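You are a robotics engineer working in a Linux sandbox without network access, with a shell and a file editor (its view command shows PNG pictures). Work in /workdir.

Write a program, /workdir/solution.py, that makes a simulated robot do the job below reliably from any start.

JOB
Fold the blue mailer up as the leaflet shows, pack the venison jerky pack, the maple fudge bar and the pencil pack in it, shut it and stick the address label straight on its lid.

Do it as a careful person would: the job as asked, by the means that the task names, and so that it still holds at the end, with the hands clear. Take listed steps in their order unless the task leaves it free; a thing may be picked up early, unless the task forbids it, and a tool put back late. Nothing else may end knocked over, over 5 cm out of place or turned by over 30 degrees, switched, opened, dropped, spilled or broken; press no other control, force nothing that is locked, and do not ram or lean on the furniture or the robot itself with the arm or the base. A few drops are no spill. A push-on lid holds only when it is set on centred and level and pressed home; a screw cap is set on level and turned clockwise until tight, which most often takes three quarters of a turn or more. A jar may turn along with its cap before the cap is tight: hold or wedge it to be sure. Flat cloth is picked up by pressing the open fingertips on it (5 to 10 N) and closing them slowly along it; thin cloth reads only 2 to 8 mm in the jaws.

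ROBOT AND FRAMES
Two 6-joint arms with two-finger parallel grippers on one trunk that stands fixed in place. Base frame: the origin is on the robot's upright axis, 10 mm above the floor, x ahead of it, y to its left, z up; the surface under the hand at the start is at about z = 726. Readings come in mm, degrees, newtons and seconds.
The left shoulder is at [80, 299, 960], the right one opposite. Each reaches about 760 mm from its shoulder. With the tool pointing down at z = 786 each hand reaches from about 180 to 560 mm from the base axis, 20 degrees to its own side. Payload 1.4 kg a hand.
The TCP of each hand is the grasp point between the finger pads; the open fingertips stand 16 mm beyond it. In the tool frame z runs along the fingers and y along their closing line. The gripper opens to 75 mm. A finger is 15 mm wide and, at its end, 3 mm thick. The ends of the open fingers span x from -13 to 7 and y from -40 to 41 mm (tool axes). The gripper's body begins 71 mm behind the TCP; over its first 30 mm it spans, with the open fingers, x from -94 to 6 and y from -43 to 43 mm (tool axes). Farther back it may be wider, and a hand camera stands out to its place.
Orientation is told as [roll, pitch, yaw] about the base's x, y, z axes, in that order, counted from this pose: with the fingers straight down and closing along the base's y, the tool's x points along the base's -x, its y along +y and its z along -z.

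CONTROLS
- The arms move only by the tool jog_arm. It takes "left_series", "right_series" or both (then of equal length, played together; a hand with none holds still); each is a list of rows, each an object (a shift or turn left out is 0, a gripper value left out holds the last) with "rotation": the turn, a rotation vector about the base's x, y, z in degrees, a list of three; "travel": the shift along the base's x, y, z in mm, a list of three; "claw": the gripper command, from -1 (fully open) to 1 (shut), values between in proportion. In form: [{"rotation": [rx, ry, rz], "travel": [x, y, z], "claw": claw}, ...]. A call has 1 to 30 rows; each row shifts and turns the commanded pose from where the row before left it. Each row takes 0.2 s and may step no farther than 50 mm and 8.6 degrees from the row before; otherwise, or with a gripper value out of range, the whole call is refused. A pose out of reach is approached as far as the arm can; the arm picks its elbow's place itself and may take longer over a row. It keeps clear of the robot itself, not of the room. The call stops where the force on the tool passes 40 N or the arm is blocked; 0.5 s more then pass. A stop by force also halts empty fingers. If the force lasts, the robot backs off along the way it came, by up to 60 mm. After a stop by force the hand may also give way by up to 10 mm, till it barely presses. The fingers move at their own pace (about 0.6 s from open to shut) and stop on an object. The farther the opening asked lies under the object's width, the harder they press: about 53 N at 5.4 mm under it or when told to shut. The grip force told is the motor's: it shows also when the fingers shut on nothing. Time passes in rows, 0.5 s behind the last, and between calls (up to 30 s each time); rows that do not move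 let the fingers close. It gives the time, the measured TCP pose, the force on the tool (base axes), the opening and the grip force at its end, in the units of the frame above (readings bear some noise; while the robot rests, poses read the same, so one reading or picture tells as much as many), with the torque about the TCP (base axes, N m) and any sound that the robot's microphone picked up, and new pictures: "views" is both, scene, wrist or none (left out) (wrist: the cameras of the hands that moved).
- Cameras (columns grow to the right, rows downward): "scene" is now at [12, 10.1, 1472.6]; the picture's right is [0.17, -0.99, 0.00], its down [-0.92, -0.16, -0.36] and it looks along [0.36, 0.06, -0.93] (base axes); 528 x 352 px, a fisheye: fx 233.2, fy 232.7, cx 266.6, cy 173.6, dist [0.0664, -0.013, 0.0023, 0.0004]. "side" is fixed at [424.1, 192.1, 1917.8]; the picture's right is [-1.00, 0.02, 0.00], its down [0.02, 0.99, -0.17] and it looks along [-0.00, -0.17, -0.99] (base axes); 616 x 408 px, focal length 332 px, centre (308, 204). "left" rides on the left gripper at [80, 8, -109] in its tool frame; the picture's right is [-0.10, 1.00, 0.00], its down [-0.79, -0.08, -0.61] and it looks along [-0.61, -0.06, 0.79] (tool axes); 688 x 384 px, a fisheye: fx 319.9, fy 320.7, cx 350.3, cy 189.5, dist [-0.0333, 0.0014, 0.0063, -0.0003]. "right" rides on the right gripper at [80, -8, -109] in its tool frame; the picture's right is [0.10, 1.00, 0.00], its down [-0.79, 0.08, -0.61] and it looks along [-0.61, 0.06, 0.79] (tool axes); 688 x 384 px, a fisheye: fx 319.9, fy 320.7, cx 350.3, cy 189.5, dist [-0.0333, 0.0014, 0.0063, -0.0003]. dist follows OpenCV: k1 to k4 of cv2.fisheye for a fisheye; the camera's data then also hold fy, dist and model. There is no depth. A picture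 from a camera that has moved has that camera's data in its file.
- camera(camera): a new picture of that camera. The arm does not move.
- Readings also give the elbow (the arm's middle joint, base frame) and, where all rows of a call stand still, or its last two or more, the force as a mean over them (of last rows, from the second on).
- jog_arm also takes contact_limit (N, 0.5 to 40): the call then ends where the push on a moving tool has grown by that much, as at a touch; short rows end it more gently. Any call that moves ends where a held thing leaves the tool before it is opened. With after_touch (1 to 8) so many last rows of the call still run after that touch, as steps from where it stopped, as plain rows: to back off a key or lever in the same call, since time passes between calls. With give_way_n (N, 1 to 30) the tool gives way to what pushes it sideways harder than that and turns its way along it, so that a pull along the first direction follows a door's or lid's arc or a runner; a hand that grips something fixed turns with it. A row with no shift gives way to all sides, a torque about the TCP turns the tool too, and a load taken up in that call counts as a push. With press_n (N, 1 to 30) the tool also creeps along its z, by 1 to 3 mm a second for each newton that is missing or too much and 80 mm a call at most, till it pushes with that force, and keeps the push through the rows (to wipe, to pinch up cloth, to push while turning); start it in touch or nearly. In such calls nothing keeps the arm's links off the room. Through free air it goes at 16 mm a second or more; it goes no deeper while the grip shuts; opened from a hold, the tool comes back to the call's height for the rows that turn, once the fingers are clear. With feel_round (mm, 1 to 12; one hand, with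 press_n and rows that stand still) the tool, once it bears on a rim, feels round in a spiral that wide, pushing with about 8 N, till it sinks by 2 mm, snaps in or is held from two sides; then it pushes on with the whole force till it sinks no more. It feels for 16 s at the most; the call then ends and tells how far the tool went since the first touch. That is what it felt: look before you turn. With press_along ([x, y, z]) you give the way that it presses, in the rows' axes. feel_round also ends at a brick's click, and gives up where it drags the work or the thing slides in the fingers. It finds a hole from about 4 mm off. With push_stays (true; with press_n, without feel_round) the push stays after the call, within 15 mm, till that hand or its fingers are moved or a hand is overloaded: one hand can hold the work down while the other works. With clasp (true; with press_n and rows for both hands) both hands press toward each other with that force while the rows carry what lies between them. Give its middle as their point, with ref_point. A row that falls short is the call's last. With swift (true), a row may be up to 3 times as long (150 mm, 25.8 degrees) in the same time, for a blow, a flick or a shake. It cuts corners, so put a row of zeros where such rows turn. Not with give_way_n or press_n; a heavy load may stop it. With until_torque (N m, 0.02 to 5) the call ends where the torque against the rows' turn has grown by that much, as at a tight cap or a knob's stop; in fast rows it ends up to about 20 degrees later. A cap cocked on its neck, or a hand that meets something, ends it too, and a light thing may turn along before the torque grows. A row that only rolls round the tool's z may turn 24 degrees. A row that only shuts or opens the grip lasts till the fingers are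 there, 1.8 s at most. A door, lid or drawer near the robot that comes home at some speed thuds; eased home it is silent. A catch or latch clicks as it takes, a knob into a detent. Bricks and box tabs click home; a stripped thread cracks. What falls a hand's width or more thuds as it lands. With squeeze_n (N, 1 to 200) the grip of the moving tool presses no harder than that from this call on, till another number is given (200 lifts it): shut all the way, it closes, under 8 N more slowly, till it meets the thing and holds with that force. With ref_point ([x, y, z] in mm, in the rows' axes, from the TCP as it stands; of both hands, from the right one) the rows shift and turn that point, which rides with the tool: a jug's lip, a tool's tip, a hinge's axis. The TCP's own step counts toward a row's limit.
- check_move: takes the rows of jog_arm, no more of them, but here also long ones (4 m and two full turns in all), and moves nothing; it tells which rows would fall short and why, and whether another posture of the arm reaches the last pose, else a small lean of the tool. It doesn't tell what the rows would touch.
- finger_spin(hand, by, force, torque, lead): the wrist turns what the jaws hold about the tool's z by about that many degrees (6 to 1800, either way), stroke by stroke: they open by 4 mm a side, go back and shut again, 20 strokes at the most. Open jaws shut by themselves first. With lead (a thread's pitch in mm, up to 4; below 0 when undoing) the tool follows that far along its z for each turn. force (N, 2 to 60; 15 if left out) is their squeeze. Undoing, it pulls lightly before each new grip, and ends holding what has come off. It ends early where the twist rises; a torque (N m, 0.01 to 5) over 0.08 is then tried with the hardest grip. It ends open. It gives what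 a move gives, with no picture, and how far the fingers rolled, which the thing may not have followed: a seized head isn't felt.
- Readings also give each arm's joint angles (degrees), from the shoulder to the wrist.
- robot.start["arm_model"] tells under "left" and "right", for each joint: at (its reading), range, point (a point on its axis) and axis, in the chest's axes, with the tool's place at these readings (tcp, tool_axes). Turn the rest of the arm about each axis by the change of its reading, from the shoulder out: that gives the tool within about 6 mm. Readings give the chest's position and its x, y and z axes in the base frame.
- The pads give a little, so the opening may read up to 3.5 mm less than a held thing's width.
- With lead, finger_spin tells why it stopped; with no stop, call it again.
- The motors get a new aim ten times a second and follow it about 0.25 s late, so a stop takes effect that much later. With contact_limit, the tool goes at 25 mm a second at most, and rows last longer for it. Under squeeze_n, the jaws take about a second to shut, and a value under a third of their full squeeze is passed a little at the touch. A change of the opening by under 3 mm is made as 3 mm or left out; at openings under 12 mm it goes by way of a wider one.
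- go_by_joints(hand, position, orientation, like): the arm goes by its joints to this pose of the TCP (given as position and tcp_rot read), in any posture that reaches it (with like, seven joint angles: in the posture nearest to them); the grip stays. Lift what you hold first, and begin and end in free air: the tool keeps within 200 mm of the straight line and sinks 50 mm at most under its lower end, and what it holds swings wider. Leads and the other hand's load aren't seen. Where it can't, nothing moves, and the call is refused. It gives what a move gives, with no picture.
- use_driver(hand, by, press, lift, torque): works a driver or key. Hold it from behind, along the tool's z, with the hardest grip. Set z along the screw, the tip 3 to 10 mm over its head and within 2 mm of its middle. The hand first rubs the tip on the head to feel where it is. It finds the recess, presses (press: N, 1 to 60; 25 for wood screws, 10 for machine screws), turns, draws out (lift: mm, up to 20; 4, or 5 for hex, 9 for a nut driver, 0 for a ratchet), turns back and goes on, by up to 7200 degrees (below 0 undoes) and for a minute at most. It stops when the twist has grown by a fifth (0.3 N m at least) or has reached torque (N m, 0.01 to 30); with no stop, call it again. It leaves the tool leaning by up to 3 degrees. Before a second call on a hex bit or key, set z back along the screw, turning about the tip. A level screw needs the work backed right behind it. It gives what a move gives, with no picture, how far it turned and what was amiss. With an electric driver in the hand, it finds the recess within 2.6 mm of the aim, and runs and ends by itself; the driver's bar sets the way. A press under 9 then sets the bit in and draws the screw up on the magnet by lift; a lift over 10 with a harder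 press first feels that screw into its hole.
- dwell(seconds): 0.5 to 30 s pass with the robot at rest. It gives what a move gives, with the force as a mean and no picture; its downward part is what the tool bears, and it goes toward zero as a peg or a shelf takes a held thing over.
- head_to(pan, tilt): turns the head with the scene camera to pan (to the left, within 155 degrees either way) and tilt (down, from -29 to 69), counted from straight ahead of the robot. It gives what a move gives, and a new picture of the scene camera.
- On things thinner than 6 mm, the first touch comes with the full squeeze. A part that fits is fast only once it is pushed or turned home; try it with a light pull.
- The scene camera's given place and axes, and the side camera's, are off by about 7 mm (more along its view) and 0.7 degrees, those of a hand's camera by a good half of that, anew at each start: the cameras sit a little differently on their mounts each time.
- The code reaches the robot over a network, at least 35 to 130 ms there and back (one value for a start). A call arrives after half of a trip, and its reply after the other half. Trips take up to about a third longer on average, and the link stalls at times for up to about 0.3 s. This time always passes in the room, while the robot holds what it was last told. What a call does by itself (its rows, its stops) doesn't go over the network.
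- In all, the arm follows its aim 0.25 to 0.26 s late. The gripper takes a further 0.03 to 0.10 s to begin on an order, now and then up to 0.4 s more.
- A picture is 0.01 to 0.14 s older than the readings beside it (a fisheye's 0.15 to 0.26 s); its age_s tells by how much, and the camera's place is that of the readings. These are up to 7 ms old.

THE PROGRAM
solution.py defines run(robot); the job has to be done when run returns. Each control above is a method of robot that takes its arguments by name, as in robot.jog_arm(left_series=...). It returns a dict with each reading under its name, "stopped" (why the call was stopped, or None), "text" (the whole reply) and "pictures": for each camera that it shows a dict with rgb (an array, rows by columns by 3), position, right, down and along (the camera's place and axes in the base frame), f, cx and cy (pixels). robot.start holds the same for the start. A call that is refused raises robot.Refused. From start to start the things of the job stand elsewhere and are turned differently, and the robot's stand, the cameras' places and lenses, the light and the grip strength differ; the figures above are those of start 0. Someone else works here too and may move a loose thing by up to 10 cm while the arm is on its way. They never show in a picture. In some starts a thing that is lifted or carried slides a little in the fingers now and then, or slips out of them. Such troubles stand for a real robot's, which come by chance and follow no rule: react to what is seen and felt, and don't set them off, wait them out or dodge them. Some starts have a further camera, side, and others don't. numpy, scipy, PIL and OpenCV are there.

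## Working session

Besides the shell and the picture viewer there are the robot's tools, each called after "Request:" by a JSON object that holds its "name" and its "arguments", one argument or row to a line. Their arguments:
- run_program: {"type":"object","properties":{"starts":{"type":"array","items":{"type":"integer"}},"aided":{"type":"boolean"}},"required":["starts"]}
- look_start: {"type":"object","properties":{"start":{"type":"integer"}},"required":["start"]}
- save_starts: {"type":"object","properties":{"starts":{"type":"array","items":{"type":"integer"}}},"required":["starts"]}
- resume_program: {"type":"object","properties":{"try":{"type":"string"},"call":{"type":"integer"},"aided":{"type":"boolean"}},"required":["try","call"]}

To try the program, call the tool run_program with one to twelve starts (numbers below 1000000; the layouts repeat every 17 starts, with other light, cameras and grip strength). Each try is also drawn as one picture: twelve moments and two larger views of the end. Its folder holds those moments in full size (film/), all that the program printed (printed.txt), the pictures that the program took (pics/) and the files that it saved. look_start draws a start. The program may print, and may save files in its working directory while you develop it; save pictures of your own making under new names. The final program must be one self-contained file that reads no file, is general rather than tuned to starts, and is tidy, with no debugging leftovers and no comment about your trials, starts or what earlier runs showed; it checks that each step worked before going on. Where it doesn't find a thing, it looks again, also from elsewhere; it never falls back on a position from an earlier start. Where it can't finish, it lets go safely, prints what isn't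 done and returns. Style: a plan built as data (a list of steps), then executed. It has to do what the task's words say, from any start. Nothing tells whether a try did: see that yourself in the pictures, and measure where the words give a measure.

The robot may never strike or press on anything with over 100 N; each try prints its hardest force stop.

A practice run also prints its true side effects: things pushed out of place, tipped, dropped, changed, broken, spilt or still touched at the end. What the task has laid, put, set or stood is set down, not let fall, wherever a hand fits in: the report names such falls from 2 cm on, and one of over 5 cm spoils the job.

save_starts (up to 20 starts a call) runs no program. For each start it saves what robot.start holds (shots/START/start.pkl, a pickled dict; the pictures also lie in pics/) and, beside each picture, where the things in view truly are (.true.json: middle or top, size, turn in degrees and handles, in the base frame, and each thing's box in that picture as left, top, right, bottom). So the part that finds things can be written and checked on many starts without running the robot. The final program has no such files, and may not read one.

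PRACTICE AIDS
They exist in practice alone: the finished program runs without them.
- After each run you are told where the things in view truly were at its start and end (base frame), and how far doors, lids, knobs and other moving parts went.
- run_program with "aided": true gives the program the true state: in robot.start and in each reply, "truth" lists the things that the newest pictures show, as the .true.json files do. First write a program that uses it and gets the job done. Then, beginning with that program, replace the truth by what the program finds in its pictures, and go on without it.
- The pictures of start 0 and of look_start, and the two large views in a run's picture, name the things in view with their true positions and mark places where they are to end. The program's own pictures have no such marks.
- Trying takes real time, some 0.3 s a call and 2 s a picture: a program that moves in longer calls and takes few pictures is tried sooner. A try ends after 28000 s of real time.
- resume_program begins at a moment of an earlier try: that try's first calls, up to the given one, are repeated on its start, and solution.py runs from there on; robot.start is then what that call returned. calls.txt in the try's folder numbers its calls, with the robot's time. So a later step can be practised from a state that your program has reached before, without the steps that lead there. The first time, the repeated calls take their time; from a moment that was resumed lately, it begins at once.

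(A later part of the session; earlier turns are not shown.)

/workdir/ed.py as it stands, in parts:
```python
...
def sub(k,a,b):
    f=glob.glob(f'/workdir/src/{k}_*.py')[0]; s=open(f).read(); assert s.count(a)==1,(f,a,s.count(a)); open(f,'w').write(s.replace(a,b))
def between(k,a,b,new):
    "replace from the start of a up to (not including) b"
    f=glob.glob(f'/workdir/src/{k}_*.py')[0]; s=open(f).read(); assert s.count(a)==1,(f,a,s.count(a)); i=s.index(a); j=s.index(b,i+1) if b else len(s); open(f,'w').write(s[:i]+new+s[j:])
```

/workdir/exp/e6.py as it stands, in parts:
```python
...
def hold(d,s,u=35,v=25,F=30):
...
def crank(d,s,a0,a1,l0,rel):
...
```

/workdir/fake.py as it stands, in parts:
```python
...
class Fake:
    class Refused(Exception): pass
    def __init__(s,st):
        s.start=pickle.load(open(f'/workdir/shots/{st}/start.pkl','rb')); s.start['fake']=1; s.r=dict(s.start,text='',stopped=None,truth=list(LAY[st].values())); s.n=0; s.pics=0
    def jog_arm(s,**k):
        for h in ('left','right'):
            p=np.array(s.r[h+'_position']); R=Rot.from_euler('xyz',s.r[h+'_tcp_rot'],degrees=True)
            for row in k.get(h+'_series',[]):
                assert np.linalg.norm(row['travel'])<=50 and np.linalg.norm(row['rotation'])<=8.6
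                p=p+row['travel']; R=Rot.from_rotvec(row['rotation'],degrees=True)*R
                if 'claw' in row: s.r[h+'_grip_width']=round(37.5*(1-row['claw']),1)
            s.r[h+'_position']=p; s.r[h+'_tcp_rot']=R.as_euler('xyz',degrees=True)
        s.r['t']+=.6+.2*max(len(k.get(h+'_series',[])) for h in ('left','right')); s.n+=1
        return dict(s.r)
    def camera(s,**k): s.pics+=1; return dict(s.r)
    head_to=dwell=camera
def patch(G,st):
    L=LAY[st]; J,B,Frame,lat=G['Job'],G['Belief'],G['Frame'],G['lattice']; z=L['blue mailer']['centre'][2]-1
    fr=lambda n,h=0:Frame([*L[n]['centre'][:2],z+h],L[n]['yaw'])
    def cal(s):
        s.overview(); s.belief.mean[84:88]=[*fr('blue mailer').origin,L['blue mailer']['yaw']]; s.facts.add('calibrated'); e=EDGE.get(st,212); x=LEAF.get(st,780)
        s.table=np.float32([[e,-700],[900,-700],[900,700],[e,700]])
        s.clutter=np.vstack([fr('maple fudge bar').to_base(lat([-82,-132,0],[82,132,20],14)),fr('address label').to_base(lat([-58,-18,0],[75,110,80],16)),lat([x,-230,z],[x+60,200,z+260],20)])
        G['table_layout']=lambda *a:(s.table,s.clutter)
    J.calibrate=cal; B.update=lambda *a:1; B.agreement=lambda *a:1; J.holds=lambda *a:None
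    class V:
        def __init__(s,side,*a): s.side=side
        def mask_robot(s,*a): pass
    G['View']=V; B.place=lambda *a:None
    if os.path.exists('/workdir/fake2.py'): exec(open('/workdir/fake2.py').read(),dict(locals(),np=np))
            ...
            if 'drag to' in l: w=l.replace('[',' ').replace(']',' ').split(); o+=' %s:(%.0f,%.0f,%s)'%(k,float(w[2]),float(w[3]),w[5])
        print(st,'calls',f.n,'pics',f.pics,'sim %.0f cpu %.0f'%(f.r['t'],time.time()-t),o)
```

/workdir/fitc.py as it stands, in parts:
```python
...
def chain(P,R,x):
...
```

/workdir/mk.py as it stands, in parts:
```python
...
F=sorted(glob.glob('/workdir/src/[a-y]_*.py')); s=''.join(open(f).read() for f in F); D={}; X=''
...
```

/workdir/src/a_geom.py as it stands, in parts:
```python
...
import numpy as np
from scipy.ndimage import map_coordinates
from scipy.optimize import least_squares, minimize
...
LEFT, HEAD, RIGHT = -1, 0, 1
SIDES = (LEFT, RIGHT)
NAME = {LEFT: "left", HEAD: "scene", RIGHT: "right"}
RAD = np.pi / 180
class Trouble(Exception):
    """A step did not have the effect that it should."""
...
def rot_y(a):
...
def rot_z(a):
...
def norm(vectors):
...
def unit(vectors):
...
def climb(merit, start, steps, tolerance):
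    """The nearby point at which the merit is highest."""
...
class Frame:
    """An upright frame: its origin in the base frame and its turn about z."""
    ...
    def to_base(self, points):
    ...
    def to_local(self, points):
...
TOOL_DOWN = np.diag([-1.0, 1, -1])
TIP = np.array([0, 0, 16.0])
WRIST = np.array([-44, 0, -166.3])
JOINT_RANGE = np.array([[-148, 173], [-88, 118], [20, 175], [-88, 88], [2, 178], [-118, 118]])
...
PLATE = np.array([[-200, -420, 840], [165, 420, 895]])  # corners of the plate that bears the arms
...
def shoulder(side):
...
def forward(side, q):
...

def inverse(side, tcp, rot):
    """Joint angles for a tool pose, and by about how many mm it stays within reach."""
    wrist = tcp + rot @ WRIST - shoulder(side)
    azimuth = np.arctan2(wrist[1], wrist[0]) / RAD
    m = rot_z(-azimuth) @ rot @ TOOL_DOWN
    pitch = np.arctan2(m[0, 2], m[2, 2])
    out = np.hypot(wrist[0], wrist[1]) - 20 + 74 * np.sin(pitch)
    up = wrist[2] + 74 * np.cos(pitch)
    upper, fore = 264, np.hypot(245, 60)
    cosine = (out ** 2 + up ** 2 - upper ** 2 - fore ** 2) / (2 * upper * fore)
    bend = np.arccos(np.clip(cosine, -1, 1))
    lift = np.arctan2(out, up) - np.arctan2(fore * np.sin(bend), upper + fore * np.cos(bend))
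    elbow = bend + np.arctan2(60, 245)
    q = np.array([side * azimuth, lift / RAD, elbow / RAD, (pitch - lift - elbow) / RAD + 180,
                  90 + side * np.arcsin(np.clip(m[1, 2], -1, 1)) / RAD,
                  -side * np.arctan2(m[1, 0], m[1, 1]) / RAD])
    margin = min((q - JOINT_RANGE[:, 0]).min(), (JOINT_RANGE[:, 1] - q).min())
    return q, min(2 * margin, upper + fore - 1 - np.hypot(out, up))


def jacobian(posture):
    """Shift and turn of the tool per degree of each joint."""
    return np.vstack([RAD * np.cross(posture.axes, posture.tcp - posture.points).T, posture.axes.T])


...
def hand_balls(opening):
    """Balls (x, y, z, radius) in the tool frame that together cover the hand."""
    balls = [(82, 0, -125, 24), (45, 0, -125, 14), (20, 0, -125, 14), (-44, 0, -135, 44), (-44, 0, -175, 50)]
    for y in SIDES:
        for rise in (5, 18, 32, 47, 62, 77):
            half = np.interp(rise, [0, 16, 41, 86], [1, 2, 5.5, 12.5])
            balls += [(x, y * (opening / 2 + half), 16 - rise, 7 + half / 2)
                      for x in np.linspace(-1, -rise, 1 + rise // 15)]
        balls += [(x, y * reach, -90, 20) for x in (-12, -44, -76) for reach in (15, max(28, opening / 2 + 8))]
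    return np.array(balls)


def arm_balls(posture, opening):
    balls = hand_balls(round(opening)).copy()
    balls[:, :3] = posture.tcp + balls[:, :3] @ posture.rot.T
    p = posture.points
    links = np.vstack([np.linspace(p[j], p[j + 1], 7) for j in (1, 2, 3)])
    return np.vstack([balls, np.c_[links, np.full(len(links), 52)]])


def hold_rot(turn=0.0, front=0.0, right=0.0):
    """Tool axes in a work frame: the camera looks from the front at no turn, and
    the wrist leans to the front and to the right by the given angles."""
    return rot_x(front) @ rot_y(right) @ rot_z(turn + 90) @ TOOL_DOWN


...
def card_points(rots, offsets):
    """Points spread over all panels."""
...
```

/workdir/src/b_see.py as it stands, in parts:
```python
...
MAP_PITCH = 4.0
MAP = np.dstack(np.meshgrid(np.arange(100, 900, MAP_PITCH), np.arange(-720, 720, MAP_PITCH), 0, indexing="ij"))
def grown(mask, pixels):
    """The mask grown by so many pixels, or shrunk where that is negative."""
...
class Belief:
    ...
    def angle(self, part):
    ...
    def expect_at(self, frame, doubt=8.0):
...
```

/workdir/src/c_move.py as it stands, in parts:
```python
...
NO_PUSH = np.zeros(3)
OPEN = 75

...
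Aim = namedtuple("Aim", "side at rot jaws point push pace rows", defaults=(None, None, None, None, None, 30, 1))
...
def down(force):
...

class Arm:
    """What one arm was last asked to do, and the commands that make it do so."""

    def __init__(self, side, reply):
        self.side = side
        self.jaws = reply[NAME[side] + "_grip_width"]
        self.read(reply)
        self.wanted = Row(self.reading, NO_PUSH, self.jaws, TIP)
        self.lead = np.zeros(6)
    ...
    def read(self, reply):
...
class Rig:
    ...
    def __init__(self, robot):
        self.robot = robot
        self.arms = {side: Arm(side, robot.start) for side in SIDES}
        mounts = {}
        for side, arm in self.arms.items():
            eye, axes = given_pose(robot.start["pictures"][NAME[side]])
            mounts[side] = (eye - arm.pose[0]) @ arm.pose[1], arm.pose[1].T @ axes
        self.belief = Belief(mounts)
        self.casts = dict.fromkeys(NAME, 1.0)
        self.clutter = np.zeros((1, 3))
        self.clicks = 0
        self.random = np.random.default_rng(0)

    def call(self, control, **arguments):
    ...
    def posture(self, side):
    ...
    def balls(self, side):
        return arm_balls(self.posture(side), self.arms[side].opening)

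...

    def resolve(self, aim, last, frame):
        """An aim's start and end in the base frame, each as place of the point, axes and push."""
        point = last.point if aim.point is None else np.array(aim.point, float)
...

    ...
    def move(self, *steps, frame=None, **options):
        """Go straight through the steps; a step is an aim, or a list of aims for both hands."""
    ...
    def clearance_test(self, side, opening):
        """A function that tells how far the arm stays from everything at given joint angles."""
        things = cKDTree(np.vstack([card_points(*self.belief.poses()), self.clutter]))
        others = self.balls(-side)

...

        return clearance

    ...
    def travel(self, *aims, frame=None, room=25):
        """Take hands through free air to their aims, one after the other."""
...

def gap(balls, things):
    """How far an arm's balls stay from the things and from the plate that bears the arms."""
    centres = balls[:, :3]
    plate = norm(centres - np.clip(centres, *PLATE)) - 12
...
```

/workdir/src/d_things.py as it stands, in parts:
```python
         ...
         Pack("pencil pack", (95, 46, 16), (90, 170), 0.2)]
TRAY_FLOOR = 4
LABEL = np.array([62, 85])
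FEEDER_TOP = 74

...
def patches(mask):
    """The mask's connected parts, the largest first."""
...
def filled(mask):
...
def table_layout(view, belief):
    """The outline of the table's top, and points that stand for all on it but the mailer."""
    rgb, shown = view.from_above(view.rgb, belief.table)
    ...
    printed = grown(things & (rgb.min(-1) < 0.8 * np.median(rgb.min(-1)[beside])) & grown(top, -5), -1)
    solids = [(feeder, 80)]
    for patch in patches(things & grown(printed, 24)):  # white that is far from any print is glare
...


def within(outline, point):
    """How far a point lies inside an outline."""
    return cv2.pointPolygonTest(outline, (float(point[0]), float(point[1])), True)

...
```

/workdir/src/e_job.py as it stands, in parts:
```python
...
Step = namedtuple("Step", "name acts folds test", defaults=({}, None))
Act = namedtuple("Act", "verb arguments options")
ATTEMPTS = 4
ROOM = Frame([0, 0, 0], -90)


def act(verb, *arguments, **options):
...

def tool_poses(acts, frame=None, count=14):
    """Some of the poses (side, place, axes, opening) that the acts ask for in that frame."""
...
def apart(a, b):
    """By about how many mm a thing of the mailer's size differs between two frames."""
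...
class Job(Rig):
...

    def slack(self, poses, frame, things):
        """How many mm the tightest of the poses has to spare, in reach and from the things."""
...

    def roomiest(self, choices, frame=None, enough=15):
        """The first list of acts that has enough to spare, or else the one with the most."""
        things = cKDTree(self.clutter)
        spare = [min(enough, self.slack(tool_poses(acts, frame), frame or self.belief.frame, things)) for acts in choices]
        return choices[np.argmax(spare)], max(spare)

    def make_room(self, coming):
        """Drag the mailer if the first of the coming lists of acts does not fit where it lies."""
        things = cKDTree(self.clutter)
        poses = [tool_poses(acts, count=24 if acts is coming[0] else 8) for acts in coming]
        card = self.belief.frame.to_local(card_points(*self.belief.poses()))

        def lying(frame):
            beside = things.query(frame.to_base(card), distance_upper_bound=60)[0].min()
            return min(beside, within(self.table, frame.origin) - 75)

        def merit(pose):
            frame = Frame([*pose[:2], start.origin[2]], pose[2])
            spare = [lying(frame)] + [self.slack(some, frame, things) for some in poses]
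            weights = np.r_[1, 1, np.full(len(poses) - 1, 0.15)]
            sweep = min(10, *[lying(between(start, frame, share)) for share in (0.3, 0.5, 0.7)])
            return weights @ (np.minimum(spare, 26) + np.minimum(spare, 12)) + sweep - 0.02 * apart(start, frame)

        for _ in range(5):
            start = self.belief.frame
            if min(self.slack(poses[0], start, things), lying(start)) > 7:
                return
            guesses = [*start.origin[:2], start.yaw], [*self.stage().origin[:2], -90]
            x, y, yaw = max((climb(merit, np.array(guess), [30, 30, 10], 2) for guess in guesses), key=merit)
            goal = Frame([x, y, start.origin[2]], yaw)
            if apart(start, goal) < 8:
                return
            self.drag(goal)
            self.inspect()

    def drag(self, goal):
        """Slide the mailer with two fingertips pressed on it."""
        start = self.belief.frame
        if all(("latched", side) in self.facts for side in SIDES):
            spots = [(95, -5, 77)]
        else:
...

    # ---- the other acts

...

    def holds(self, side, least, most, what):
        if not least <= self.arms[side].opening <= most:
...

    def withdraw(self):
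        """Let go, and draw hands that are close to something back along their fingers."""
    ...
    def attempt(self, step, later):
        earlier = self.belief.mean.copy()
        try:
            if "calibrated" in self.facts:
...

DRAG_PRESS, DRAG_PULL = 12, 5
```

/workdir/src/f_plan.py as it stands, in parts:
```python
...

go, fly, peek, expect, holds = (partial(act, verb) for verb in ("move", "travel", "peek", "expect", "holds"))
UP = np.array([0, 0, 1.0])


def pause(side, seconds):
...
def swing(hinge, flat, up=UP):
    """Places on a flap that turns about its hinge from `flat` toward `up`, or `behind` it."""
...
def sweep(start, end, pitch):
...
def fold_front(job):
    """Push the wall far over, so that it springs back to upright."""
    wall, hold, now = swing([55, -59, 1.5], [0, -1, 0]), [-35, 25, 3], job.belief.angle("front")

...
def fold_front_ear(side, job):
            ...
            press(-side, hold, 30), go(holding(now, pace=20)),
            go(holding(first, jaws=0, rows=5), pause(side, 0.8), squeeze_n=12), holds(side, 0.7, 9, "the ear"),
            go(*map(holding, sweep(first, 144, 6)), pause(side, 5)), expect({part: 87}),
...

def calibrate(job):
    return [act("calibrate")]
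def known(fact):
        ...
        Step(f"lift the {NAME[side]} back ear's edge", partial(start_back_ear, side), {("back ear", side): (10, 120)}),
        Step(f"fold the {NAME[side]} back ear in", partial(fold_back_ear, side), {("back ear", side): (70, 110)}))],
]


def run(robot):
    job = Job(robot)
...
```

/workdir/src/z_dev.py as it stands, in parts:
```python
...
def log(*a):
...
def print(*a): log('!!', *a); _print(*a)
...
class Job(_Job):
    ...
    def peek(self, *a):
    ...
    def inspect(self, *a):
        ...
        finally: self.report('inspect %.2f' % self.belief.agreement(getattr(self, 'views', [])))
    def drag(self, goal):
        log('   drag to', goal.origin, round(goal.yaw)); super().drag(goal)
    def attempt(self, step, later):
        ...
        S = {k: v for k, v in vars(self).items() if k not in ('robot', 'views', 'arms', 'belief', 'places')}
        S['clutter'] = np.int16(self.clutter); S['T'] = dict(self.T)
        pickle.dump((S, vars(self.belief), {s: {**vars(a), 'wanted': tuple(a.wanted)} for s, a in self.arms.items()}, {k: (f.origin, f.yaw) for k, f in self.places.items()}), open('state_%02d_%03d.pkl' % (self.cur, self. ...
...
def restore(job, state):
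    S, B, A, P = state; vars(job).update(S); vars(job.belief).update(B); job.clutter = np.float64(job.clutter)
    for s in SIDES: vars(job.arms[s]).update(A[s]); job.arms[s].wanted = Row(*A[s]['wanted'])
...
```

View /workdir/v/a.png

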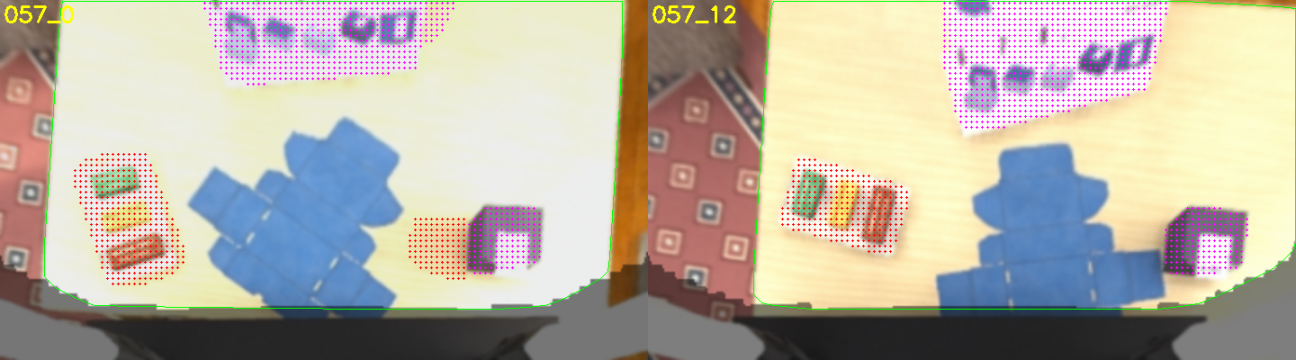

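```bash
cd /workdir; cat ed.py; cat > /tmp/e1.py <<'EOF'
from ed import *
sub('a','from scipy.ndimage import map_coordinates','from scipy.ndimage import distance_transform_edt, map_coordinates')
between('a','def inverse(','def jacobian','''def inverse(side, tcp, rot):
    """Joint angles for a tool pose (or many), and by about how many mm it stays within reach."""
    x, y, z = (tcp + rot @ WRIST - shoulder(side)).T
    azimuth = np.arctan2(y, x)
    along_x, along_y, upward = np.moveaxis(rot @ TOOL_DOWN, (-2, -1), (0, 1))
    ahead = np.cos(azimuth) * along_x + np.sin(azimuth) * along_y
    aside = np.cos(azimuth) * along_y - np.sin(azimuth) * along_x
    pitch = np.arctan2(ahead[2], upward[2])
    out, up = np.hypot(x, y) - 20 + 74 * np.sin(pitch), z + 74 * np.cos(pitch)
    upper, fore = 264, np.hypot(245, 60)
    bend = np.arccos(np.clip((out ** 2 + up ** 2 - upper ** 2 - fore ** 2) / (2 * upper * fore), -1, 1))
    lift = np.arctan2(out, up) - np.arctan2(fore * np.sin(bend), upper + fore * np.cos(bend))
    elbow = bend + np.arctan2(60, 245)
    q = np.array([side * azimuth, lift, elbow, pitch - lift - elbow + np.pi,
                  np.arccos(-side * np.clip(aside[2], -1, 1)), -side * np.arctan2(aside[0], aside[1])]).T / RAD
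    margin = np.minimum(q - JOINT_RANGE[:, 0], JOINT_RANGE[:, 1] - q).min(-1)
    return q, np.minimum(2 * margin, upper + fore - 1 - np.hypot(out, up))


''')
sub('a','''for reach in (15, max(28, opening / 2 + 8))]
''','''for reach in (15, max(28, opening / 2 + 4))]
        balls += [(x, y * (60 - opening / 2), -84, 12) for x in (-30, -58)]
''')
between('a','def arm_balls','def hold_rot','''def placed(balls, origin, axes):
    return np.c_[origin + balls[:, :3] @ axes.T, balls[:, 3]]


def arm_balls(posture, hand):
    p = posture.points
    links = np.vstack([np.linspace(p[j], p[j + 1], 7) for j in (1, 2, 3)])[2:]
    return np.vstack([placed(hand, posture.tcp, posture.rot), np.c_[links, np.full(len(links), 52)]])


''')
sub('c','self.clutter = np.zeros((1, 3))','''self.clutter = Clutter(np.zeros(MAP.shape[:2]), 0)
        self.loads = dict.fromkeys(SIDES, NO_LOAD)''')
sub('c','OPEN = 75','NO_LOAD = np.zeros((0, 4))\nOPEN = 75')
sub('c','return arm_balls(self.posture(side), self.arms[side].opening)','return arm_balls(self.posture(side), hand_balls(round(self.arms[side].opening)))')
between('c','        things = cKDTree(np.vstack([card_points','        return clearance','''        card, others = cKDTree(card_points(*self.belief.poses())), self.balls(-side)
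        hand = np.vstack([hand_balls(round(opening)), self.loads[side]])

        def clearance(joints):
            balls = arm_balls(forward(side, joints), hand)
            centres = balls[:, :3]
            distances = (card.query(centres, distance_upper_bound=120)[0], self.clutter.distance(centres),
                         centres[:, 2] - self.belief.table, (cdist(centres, others[:, :3]) - others[:, 3]).min(1) - 10)
            return (distances - balls[:, 3]).min()

''')
s=open('/workdir/src/c_move.py').read(); s=s[:s.index('\n\ndef gap(')]; open('/workdir/src/c_move.py','w').write(s)
sub('c','class Arm:','''class Clutter:
    """The things on the table, given as a map of their heights, and the plate that bears the arms."""

    def __init__(self, heights, table):
        self.heights, self.corner, self.pitch = heights, MAP[0, 0] + [0, 0, table], 2 * MAP_PITCH
        solid = heights[::2, ::2, None] > np.arange(0, 400, self.pitch)
        self.field = np.full(solid.shape, 400.0)
        if solid.any():
            self.field = self.pitch * (distance_transform_edt(~solid) - distance_transform_edt(solid) + solid)

    def distance(self, points):
        """Negative inside a thing."""
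        beyond = np.maximum(PLATE[0] - points, points - PLATE[1])
        plate = norm(np.maximum(beyond, 0)) + np.minimum(beyond.max(1), 0) - 12
        return np.minimum(plate, map_coordinates(self.field, (points - self.corner).T / self.pitch, order=1, mode="nearest"))


class Arm:''')
sub('c','''    def resolve(self''','''    def settle(self, side):
        """Bring the arm's commanded pose back to the one on record, from which pressing lets it creep."""
        tcp, rot = self.arms[side].sent
        self.call("go_by_joints", hand=NAME[side], position=tcp.tolist(),
                  orientation=Rotation.from_matrix(rot @ TOOL_DOWN).as_euler("xyz", degrees=True).tolist())

    def resolve(self''')
sub('d','and points that stand for all on it but the mailer.','and all that is on it but the mailer.')
between('d','    solids = [(feeder, 80)]','\n\ndef within','''    heights = FEEDER_HEIGHT * feeder
    for patch in patches(things & grown(printed, 24)):  # white that is far from any print is glare
        if (patch & printed).sum() > 120:
            upright = patch[-10:].any()  # what stands up hides the table behind it
            heights = np.maximum(heights, 260 * filled(patch) if upright else TRAY_HEIGHT * filled(patch & grown(printed, 12)))
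    return cv2.convexHull(np.float32(MAP[top][:, :2])), Clutter(heights, belief.table)
''')
sub('d','TRAY_FLOOR = 4\n','TRAY_FLOOR, TRAY_HEIGHT = 4, 20\n')
sub('d','FEEDER_TOP = 74','FEEDER_TOP, FEEDER_HEIGHT = 74, 82')

between('e','def tool_poses','def between','''class Needs:
    """The reach and the room that those of the acts need which are given in this frame."""

    def __init__(self, acts, frame=None):
        last, poses, balls = {}, {}, [NO_LOAD]
        for verb, arguments, options in acts:
            if verb in ("move", "travel") and options.get("frame") is frame:
                for aim in itertools.chain(*[[step] if isinstance(step, Aim) else step for step in arguments]):
                    before = last.get(aim.side, Aim(aim.side, jaws=0, point=TIP))
                    now = last[aim.side] = Aim(*[old if new is None else new for old, new in zip(before, aim)])
                    if now.at is not None and now.rot is not None:
                        pose = now.at - now.rot @ now.point, now.rot
                        poses.setdefault(now.side, []).append(pose)
                        balls.append(placed(hand_balls(round(now.jaws)), *pose))
        self.poses = {side: [np.array(column) for column in zip(*rows)] for side, rows in poses.items()}
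        self.balls = np.vstack(balls)
        self.balls = self.balls[np.unique(self.balls // 10, axis=0, return_index=True)[1]]

    def spare(self, frame, clutter):
        """How many mm are left at the tightest place."""
        balls = placed(self.balls, frame.origin, frame.axes)
        margins = [inverse(side, frame.to_base(tcp), frame.axes @ rot)[1] for side, (tcp, rot) in self.poses.items()]
        return np.concatenate([*margins, clutter.distance(balls[:, :3]) - balls[:, 3], [100]]).min()


''')
between('e','    def slack(self','    # ---- the other acts','''    def roomiest(self, choices, frame=None, enough=15):
        """The first list of acts that has enough to spare, or else the one with the most."""
        spare = [min(enough, Needs(acts, frame).spare(frame or self.belief.frame, self.clutter)) for acts in choices]
        return choices[np.argmax(spare)], max(spare)

    def make_room(self, coming):
        """Shift the mailer if the first of the coming lists of acts does not fit where it lies."""
        needs = [Needs(acts) for acts in coming]
        card = self.belief.frame.to_local(card_points(*self.belief.poses()))

        def lying(frame):
            return min(self.clutter.distance(frame.to_base(card)).min(), within(self.table, frame.origin) - 50)

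        def merit(pose, ahead=len(needs)):
            frame = Frame([*pose[:2], start.origin[2]], pose[2])
            spare = [min(lying(between(start, frame, share)) + 8 for share in (0.3, 0.5, 0.7)), lying(frame)]
            spare += [some.spare(frame, self.clutter) for some in needs[:ahead]]
            weights = np.r_[1, 1, 1, 0.12 * 0.8 ** np.arange(ahead - 1)]
            return weights @ sum(np.clip(spare, -40, limit) for limit in (8, 16, 26)) - 0.02 * apart(start, frame)

        for _ in range(4):
            start = self.belief.frame
            here = np.array([*start.origin[:2], start.yaw])
            if min(needs[0].spare(start, self.clutter), lying(start) + 5) > 4:
                return
            guesses = sorted(self.random.uniform([280, -220, -135], [500, 120, -45], (500, 3)), key=partial(merit, ahead=1))
            guesses = [here, *sorted(guesses[-40:], key=merit)[-2:]]
            x, y, yaw = best = max((climb(merit, guess, [20, 20, 8], 2) for guess in guesses), key=merit)
            if merit(best) < merit(here) + 8:
                return
            self.shift(Frame([x, y, start.origin[2]], yaw))
            self.inspect()

    def handles(self, side, spots, jaws, goal):
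        """The aim at one of the spots from which the hand can best take the mailer to the goal."""
        start = self.belief.frame
        card = start.to_local(card_points(*self.belief.poses()))
        standing = cKDTree(np.vstack([card[card[:, 2] > spots[0][2] + 20], [0, 0, -500]]))

        def spare(aim):
            needs = Needs([act("move", aim, aim._replace(at=aim.at + [0, 0, 45]))])
            beside = (standing.query(needs.balls[:, :3])[0] - needs.balls[:, 3]).min()
            return min(25, beside + 10, *[needs.spare(between(start, goal, share), self.clutter) for share in (0, 0.6, 1.2)])

        return max((Aim(side, np.multiply(spot, [side, 1, 1]), hold_rot(side * turn, front, side * out), jaws, TIP)
                    for front in (0, 15, 30, -15) for spot in spots
                    for turn, out in ([(0, 0)] if jaws else itertools.product((0, 40, 80), (5, 20)))), key=spare)

    def shift(self, goal):
        """Take the mailer by its side walls to the goal, or else slide it with fingertips pressed on it."""
        belief, start = self.belief, self.belief.frame
        shut = belief.angle("lid") > 80
        walls = [side for side in SIDES if ("latched", side) in self.facts and not shut]
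        flat = [(150, 0, 3), *([(70, 165, 3)] if belief.angle("back") < 10 else [])]
        aims = [self.handles(side, [(95, -5, 52), (95, -35, 52)], 34, goal) for side in walls]
        aims = aims or [self.handles(side, [(75, 0, 79)] if shut else flat, 0, goal) for side in SIDES]

        def hands(share, rise=0, **more):
            frame = between(start, goal, share)
            return [Aim(aim.side, start.to_local(frame.to_base(aim.at + [0, 0, rise])),
                        rot_z(frame.yaw - start.yaw) @ aim.rot, **more) for aim in aims]

        self.travel(*hands(0, 45, jaws=aims[0].jaws, point=TIP))
        self.peek(*[aim.side for aim in aims])
        if walls:
            self.move(hands(0, pace=12), frame=start)
            self.grip(walls, 200, (5, 13), "a side wall")
            belief.expect_at(goal)
            self.move(*[hands(share, 4, pace=10) for share in np.linspace(0, 1, 5)], hands(1, rows=3),
                      hands(1, jaws=34, rows=3), hands(1, 45), frame=start)
            return
        # The fingertips slip on the card, and the soft arms trail behind while they pull.
        far = 1 + SLIP
        leads = [TRAIL * unit(end.at - aim.at) * min(1, norm(end.at - aim.at) / 8) for aim, end in zip(aims, hands(far))]
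        pulls = [[aim._replace(at=aim.at + lead) for aim, lead in zip(hands(share, 5, pace=7), leads)]
                 for share in np.linspace(0, far, 5)]
        self.move(hands(0, 5, pace=12), frame=start)
        belief.expect_at(goal)
        self.move(hands(0, 5, rows=6), *pulls, pulls[-1], hands(far, 5, rows=2), frame=start, press_n=3, press_along=[0, 0, -1])
        self.move(hands(far, 50), frame=start)
        for side in SIDES:
            self.settle(side)

''')
between('e','    def holds(self','    def withdraw','''    def holds(self, side, widths, what):
        if not widths[0] <= self.arms[side].opening <= widths[1]:
            raise Trouble(f"the {NAME[side]} hand does not hold {what}")

    def grip(self, sides, squeeze, widths, what):
        """Shut the jaws, wait till they stand still, and check the width of what they hold."""
        for _ in range(8):
            before = [self.arms[side].opening for side in sides]
            self.move([Aim(side, jaws=0, rows=2) for side in sides], squeeze_n=squeeze)
            if np.allclose(before, [self.arms[side].opening for side in sides], atol=1):
                break
        for side in sides:
            self.holds(side, widths, what)

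''')
sub('e','''

DRAG_PRESS, DRAG_PULL = 12, 5
''','')
sub('e','ATTEMPTS = 4\n','ATTEMPTS = 4\nSLIP, TRAIL = 0.15, 13\n')
sub('f','go, fly, peek, expect, holds = (partial(act, verb) for verb in ("move", "travel", "peek", "expect", "holds"))',
 'go, fly, peek, expect, grip, holds = (partial(act, verb) for verb in ("move", "travel", "peek", "expect", "grip", "holds"))')
sub('f','[-35, 25, 3]','[-35, 45, 3]')
sub('f','go(holding(first, jaws=0, rows=5), pause(side, 0.8), squeeze_n=12), holds(side, 0.7, 9, "the ear"),','go(holding(first, jaws=14, rows=4)), grip([side], 12, ONE_CARD, "the ear"),')
sub('f','UP = np.array([0, 0, 1.0])','UP = np.array([0, 0, 1.0])\nONE_CARD = (0.7, 9)')
sub('f','def calibrate(job):','''def crank(side, angle, lean, rise=0, **more):
    """A hand at a back ear, by which it turns the back wall."""
    place = swing([side * 95, 59, 1.5], [0, 1, 0])(angle + 40, 46)
    return Aim(side, place + rise * np.array([0, -0.3, 1]), hold_rot(0, lean), **more)


def take_crank(side, angle, lean):
    return [fly(crank(side, angle, lean, 55, jaws=34, point=TIP)), peek(side),
            go(crank(side, angle, lean, pace=15)), grip([side], 200, ONE_CARD, "the back ear")]


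def start_back(job):
    now = min(job.belief.angle("back"), 25)

    def with_hand(side):
        return [*take_crank(side, now, 0),
                go(*[crank(side, angle, angle - now) for angle in sweep(now, 58, 5)], pause(side, 5)),
                expect({"back": 33}),
                go(*[crank(side, angle, angle - now) for angle in sweep(53, 33, 5)],
                   Aim(side, jaws=30, rows=2), crank(side, 33, 20, 55))]

    return with_hand(LEFT)


def at_wall(side, u, z, lean=None, jaws=None, **more):
    """A hand in the middle of a side wall, its wrist leaning outward."""
    return Aim(side, np.array([side * u, -4, z]), None if lean is None else rot_y(side * lean) @ hold_rot(0, 30), jaws, **more)


def roll_wall(side, meanwhile=()):
    """With a finger under the flap: raise the outer wall, bend the rest over the ears, and press the tabs home."""
    outer, inner = swing([98, 0, 1.5], [1, 0, 0]), swing([98, 0, 74.5], UP, [-1, 0, 0])

    def straddle(inside, outside=None, **more):
        across = np.array([65, -37.5]) if outside is None else np.subtract(outside, inside)
        jaws = min(norm(across), OPEN)
        return at_wall(side, *(inside + unit(across) * jaws / 2), np.arctan2(-across[1], across[0]) / RAD, jaws, **more)

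    return [go(*[at_wall(side, *outer(angle, 130)[::2], pace=12) for angle in sweep(20, 50, 10)],
               *[at_wall(side, *outer(angle, 128)[::2], 30, pace=15) for angle in sweep(60, 97, 10)]),
            expect({("outer", side): 90}),
            go(at_wall(side, *inner(30, 52)[::2], pace=3), pause(side, 1.6)),
            go(straddle(inner(30, 52)[::2], rows=4, pace=3), pause(side, 0.4),
               straddle(inner(45, 52)[::2], pace=3), pause(side, 1.6)),
            go(*[straddle(inner(angle, 52)[::2], pace=5) for angle in (60, 75)]), *meanwhile,
            expect({("ridge", side): 90, ("inner", side): 90, ("front ear", side): 90, ("back ear", side): 90}),
            go(straddle((44, 72), (104, 42), pace=5), straddle((47, 50), (99, 34), pace=6),
               straddle((58, 28), (99, 24), pace=6), straddle((68, 15), (100, 15), pace=6), pause(side, 0.4)),
            go(at_wall(side, 90, 16, 2, 18, pace=10), pause(side, 0.2), at_wall(side, 95, 16, 4, 0), pause(side, 0.8)),
            go(at_wall(side, 94, 16, 0, 14), pause(side, 0.4), at_wall(side, 94, 10, pace=3),
               Aim(side, push=down(18)), pause(side, 1.6)),
            act("heard_tabs", side)]


def fold_left_wall(job):
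    """The right hand holds the back wall up, and lifts the blank so that the left gets under its flap."""
    now = np.clip(job.belief.angle("back"), 30, 86)

    def holding(angle, **more):
        return crank(RIGHT, angle, angle - min(now + 8, 60), **more)

    lifted = holding(92, pace=12)
    return [fly(at_wall(LEFT, 275, 30, 40, 0, point=TIP)), *take_crank(RIGHT, now, now - min(now + 8, 60)),
            go(*map(holding, sweep(now, 92, 5))), expect({"back": 88}),
            go(lifted._replace(at=lifted.at + 45 * UP, rot=rot_y(4) @ lifted.rot)),
            go(at_wall(LEFT, 265, 12, pace=15), at_wall(LEFT, 228, 11, pace=15), at_wall(LEFT, 229, 18),
               holding(86, pace=12), Aim(RIGHT, push=down(8))),
            holds(RIGHT, ONE_CARD, "the back ear"), expect({("outer", LEFT): 9, "back": 86}), peek(LEFT, HEAD),
            *roll_wall(LEFT, [go(holding(91, push=down(12)))]),
            go([Aim(side, jaws=jaws, push=NO_PUSH, rows=3) for side, jaws in ((LEFT, 30), (RIGHT, 14))],
               [at_wall(LEFT, 95, 110), holding(91, rise=65)])]


def fold_right_wall(job):
    """The left hand tips the box by its left wall so that the right gets under its flap."""
    return [fly(at_wall(LEFT, 95, 105, 0, 34, point=TIP), at_wall(RIGHT, 266, 60, 30, 0, point=TIP)), peek(LEFT, RIGHT),
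            go(at_wall(LEFT, 95, 35, pace=20)), grip([LEFT], 200, (5, 13), "the left wall"),
            go(at_wall(LEFT, 103, 37, 14), at_wall(RIGHT, 255, 50), at_wall(RIGHT, 215, 50, pace=15),
               [at_wall(RIGHT, 220, 48), at_wall(LEFT, 95, 35, 0, rows=12)], Aim(LEFT, push=down(15))),
            *roll_wall(RIGHT),
            go([Aim(side, jaws=30, push=NO_PUSH, rows=3) for side in SIDES], [at_wall(side, 95, 110) for side in SIDES])]


def calibrate(job):''')
sub('f','''{("back ear", side): (70, 110)}))],
''','''{("back ear", side): (70, 110)}))],
    Step("raise the back wall", start_back, {"back": (25, 100)}),
    Step("fold the left wall", fold_left_wall, {"back": (82, 98), ("outer", LEFT): (82, 98)}, known(("latched", LEFT))),
    Step("fold the right wall", fold_right_wall, {("outer", RIGHT): (82, 98)}, known(("latched", RIGHT))),
''')
sub('e','''    def withdraw(self''','''    def heard_tabs(self, side):
        if self.clicks >= 2:
            self.facts.add(("latched", side))

    def withdraw(self''')
sub('e','''        earlier = self.belief.mean.copy()
''','''        earlier, self.clicks = self.belief.mean.copy(), 0
''')
sub('z','''    def drag(self, goal):
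        log('   drag to', goal.origin, round(goal.yaw)); super().drag(goal)''','''    def shift(self, goal):
        log('   drag to', goal.origin, round(goal.yaw)); super().shift(goal)
    def make_room(self, coming):
        super().make_room(coming); log('   spare %.0f' % Needs(coming[0]).spare(self.belief.frame, self.clutter), 'lying %.0f' % self.clutter.distance(card_points(*self.belief.poses())).min())''')
sub('z',"S['clutter'] = np.int16(self.clutter)","S['clutter'] = np.int16(self.clutter.heights)")
sub('z',"job.clutter = np.float64(job.clutter)","job.clutter = Clutter(job.clutter, job.belief.table)")
s=open('/workdir/fake.py').read()
a=s.index("        s.clutter=np.vstack"); b=s.index("        G['table_layout']")
s=s[:a]+'''        M=G['MAP']; H=np.zeros(M.shape[:2])
        def box(F,lo,hi,h): p=F.to_local(M)[...,:2]; H[((p>lo)&(p<hi)).all(-1)]=h
        box(fr('maple fudge bar'),[-88,-138],[88,138],20); box(fr('address label'),[-58,-18],[90,125],82); box(Frame([x,20 if st==12 else 200,0],13 if st==12 else 0),[0,-320 if st==12 else -430],[300,0],260)
        s.clutter=G['Clutter'](H,z)
'''+s[b:]
s=s.replace("J.holds=lambda *a:None","J.holds=lambda *a:None; J.heard_tabs=lambda s,side:s.facts.add(('latched',side))").replace("head_to=dwell=camera","head_to=dwell=go_by_joints=camera")
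s=s.replace("        print(st,'calls'","""            if 'spare' in l and min(float(l.split()[1]),float(l.split()[3])+5)<4: o+=' [%s! %s %s]'%(k,l.split()[1],l.split()[3])
        print(st,'calls'""")
open('/workdir/fake.py','w').write(s)
EOF
PYTHONPATH=. python3 /tmp/e1.py && python3 mk.py && (python3 fake.py 0 1 2 3 4 5 6 7 8 > /tmp/a.txt & python3 fake.py 9 10 11 12 13 14 15 16; wait; cat /tmp/a.txt); tail -5 /tmp/dry/0/log.txt
```

```text
import glob
def sub(k,a,b):
    f=glob.glob(f'/workdir/src/{k}_*.py')[0]; s=open(f).read(); assert s.count(a)==1,(f,a,s.count(a)); open(f,'w').write(s.replace(a,b))
def between(k,a,b,new):
    "replace from the start of a up to (not including) b"
    f=glob.glob(f'/workdir/src/{k}_*.py')[0]; s=open(f).read(); assert s.count(a)==1,(f,a,s.count(a)); i=s.index(a); j=s.index(b,i+1) if b else len(s); open(f,'w').write(s[:i]+new+s[j:])
9 calls 132 pics 63 sim 388 cpu 4  1:(382,-32,-92)
10 calls 139 pics 70 sim 410 cpu 5  1:(384,-35,-93) 10:(433,-70,-106)
11 calls 132 pics 63 sim 388 cpu 4  2:(380,-10,-90)
fold the front wall up: a pose is out of reach
fold the front wall up: a pose is out of reach
12 calls 191 pics 115 sim 553 cpu 15  1:(390,-131,-139) 2:(329,-176,-68) 2:(319,-166,-62) 2:(312,-119,-108) 2:(328,-160,-64) 3:(318,-154,-88) 4:(347,-124,-119) 7:(288,-109,-106) 10:(371,-172,-90) 11:(438,-94,-84)
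13 calls 147 pics 77 sim 428 cpu 6  2:(390,-118,-99) 7:(324,-90,-88) 10:(379,-144,-89)
14 calls 140 pics 70 sim 418 cpu 4  4:(347,-66,-99) 9:(357,-59,-89)
15 calls 132 pics 63 sim 388 cpu 3  1:(380,-26,-91)
16 calls 146 pics 77 sim 434 cpu 6  1:(353,-64,-54) 4:(334,-10,-94) 10:(378,-43,-92)
0 calls 132 pics 63 sim 389 cpu 4  1:(379,-10,-90)
1 calls 168 pics 95 sim 486 cpu 9  1:(377,-114,-112) 2:(376,-111,-91) 4:(345,-104,-104) 7:(307,-97,-100) 10:(379,-112,-89) 11:(377,0,-89)
2 calls 147 pics 77 sim 431 cpu 6  1:(378,-134,-102) 7:(358,-70,-80) 10:(375,-130,-89)
3 calls 132 pics 63 sim 387 cpu 4  3:(375,-2,-90)
4 calls 132 pics 63 sim 388 cpu 3  1:(372,-5,-92)
5 calls 146 pics 77 sim 432 cpu 6  1:(347,-10,-59) 4:(340,23,-89) 10:(375,-3,-92)
6 calls 163 pics 88 sim 473 cpu 8  1:(355,-119,-56) 4:(333,-120,-102) 7:(292,-106,-104) 10:(403,-196,-117) 11:(489,-127,-115)
7 calls 147 pics 74 sim 426 cpu 5  7:(350,-66,-92) 10:(449,-76,-111) 11:(473,-53,-111)
8 calls 148 pics 77 sim 433 cpu 6  3:(377,-119,-102) 7:(344,-79,-88) 10:(422,-126,-104)
   188 t376 r [94.6 -4.  16.6] err [-0.4 -0.   0.6] F [ 0.6 -0.7 -0.8] g 0.0
   189 t380 r [106.  -27.   -3.6] err [ 12.  -23.  -13.6] F [ 0.6 -0.7 -0.8] g 14.0
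   190 t382 l [-94.9  -3.3 111.9] err [0.1 0.7 1.9] F [-1.1 -0.4 -0.2] g 30.0
   190 t382 r [ 95.6  -3.1 111.9] err [0.6 0.9 1.9] F [ 0.6 -0.7 -0.8] g 30.0
   195 inspect 1.00 [378.9 -10.  726.  -90.3] err [ 34.9 -76.    0.   35.7] fw 92/nan bw 86/nan lfe 90/-0 lbe 90/nan low 90/-0 lwt 90/0 liw 90/0 rfe 90/-0 rbe 90/0 row 90/-0 rwt 90/0 riw 90/0 fit 0.00
```

```bash
cd /workdir; python3 mk.py tries=2
```

```text
(no output)
```

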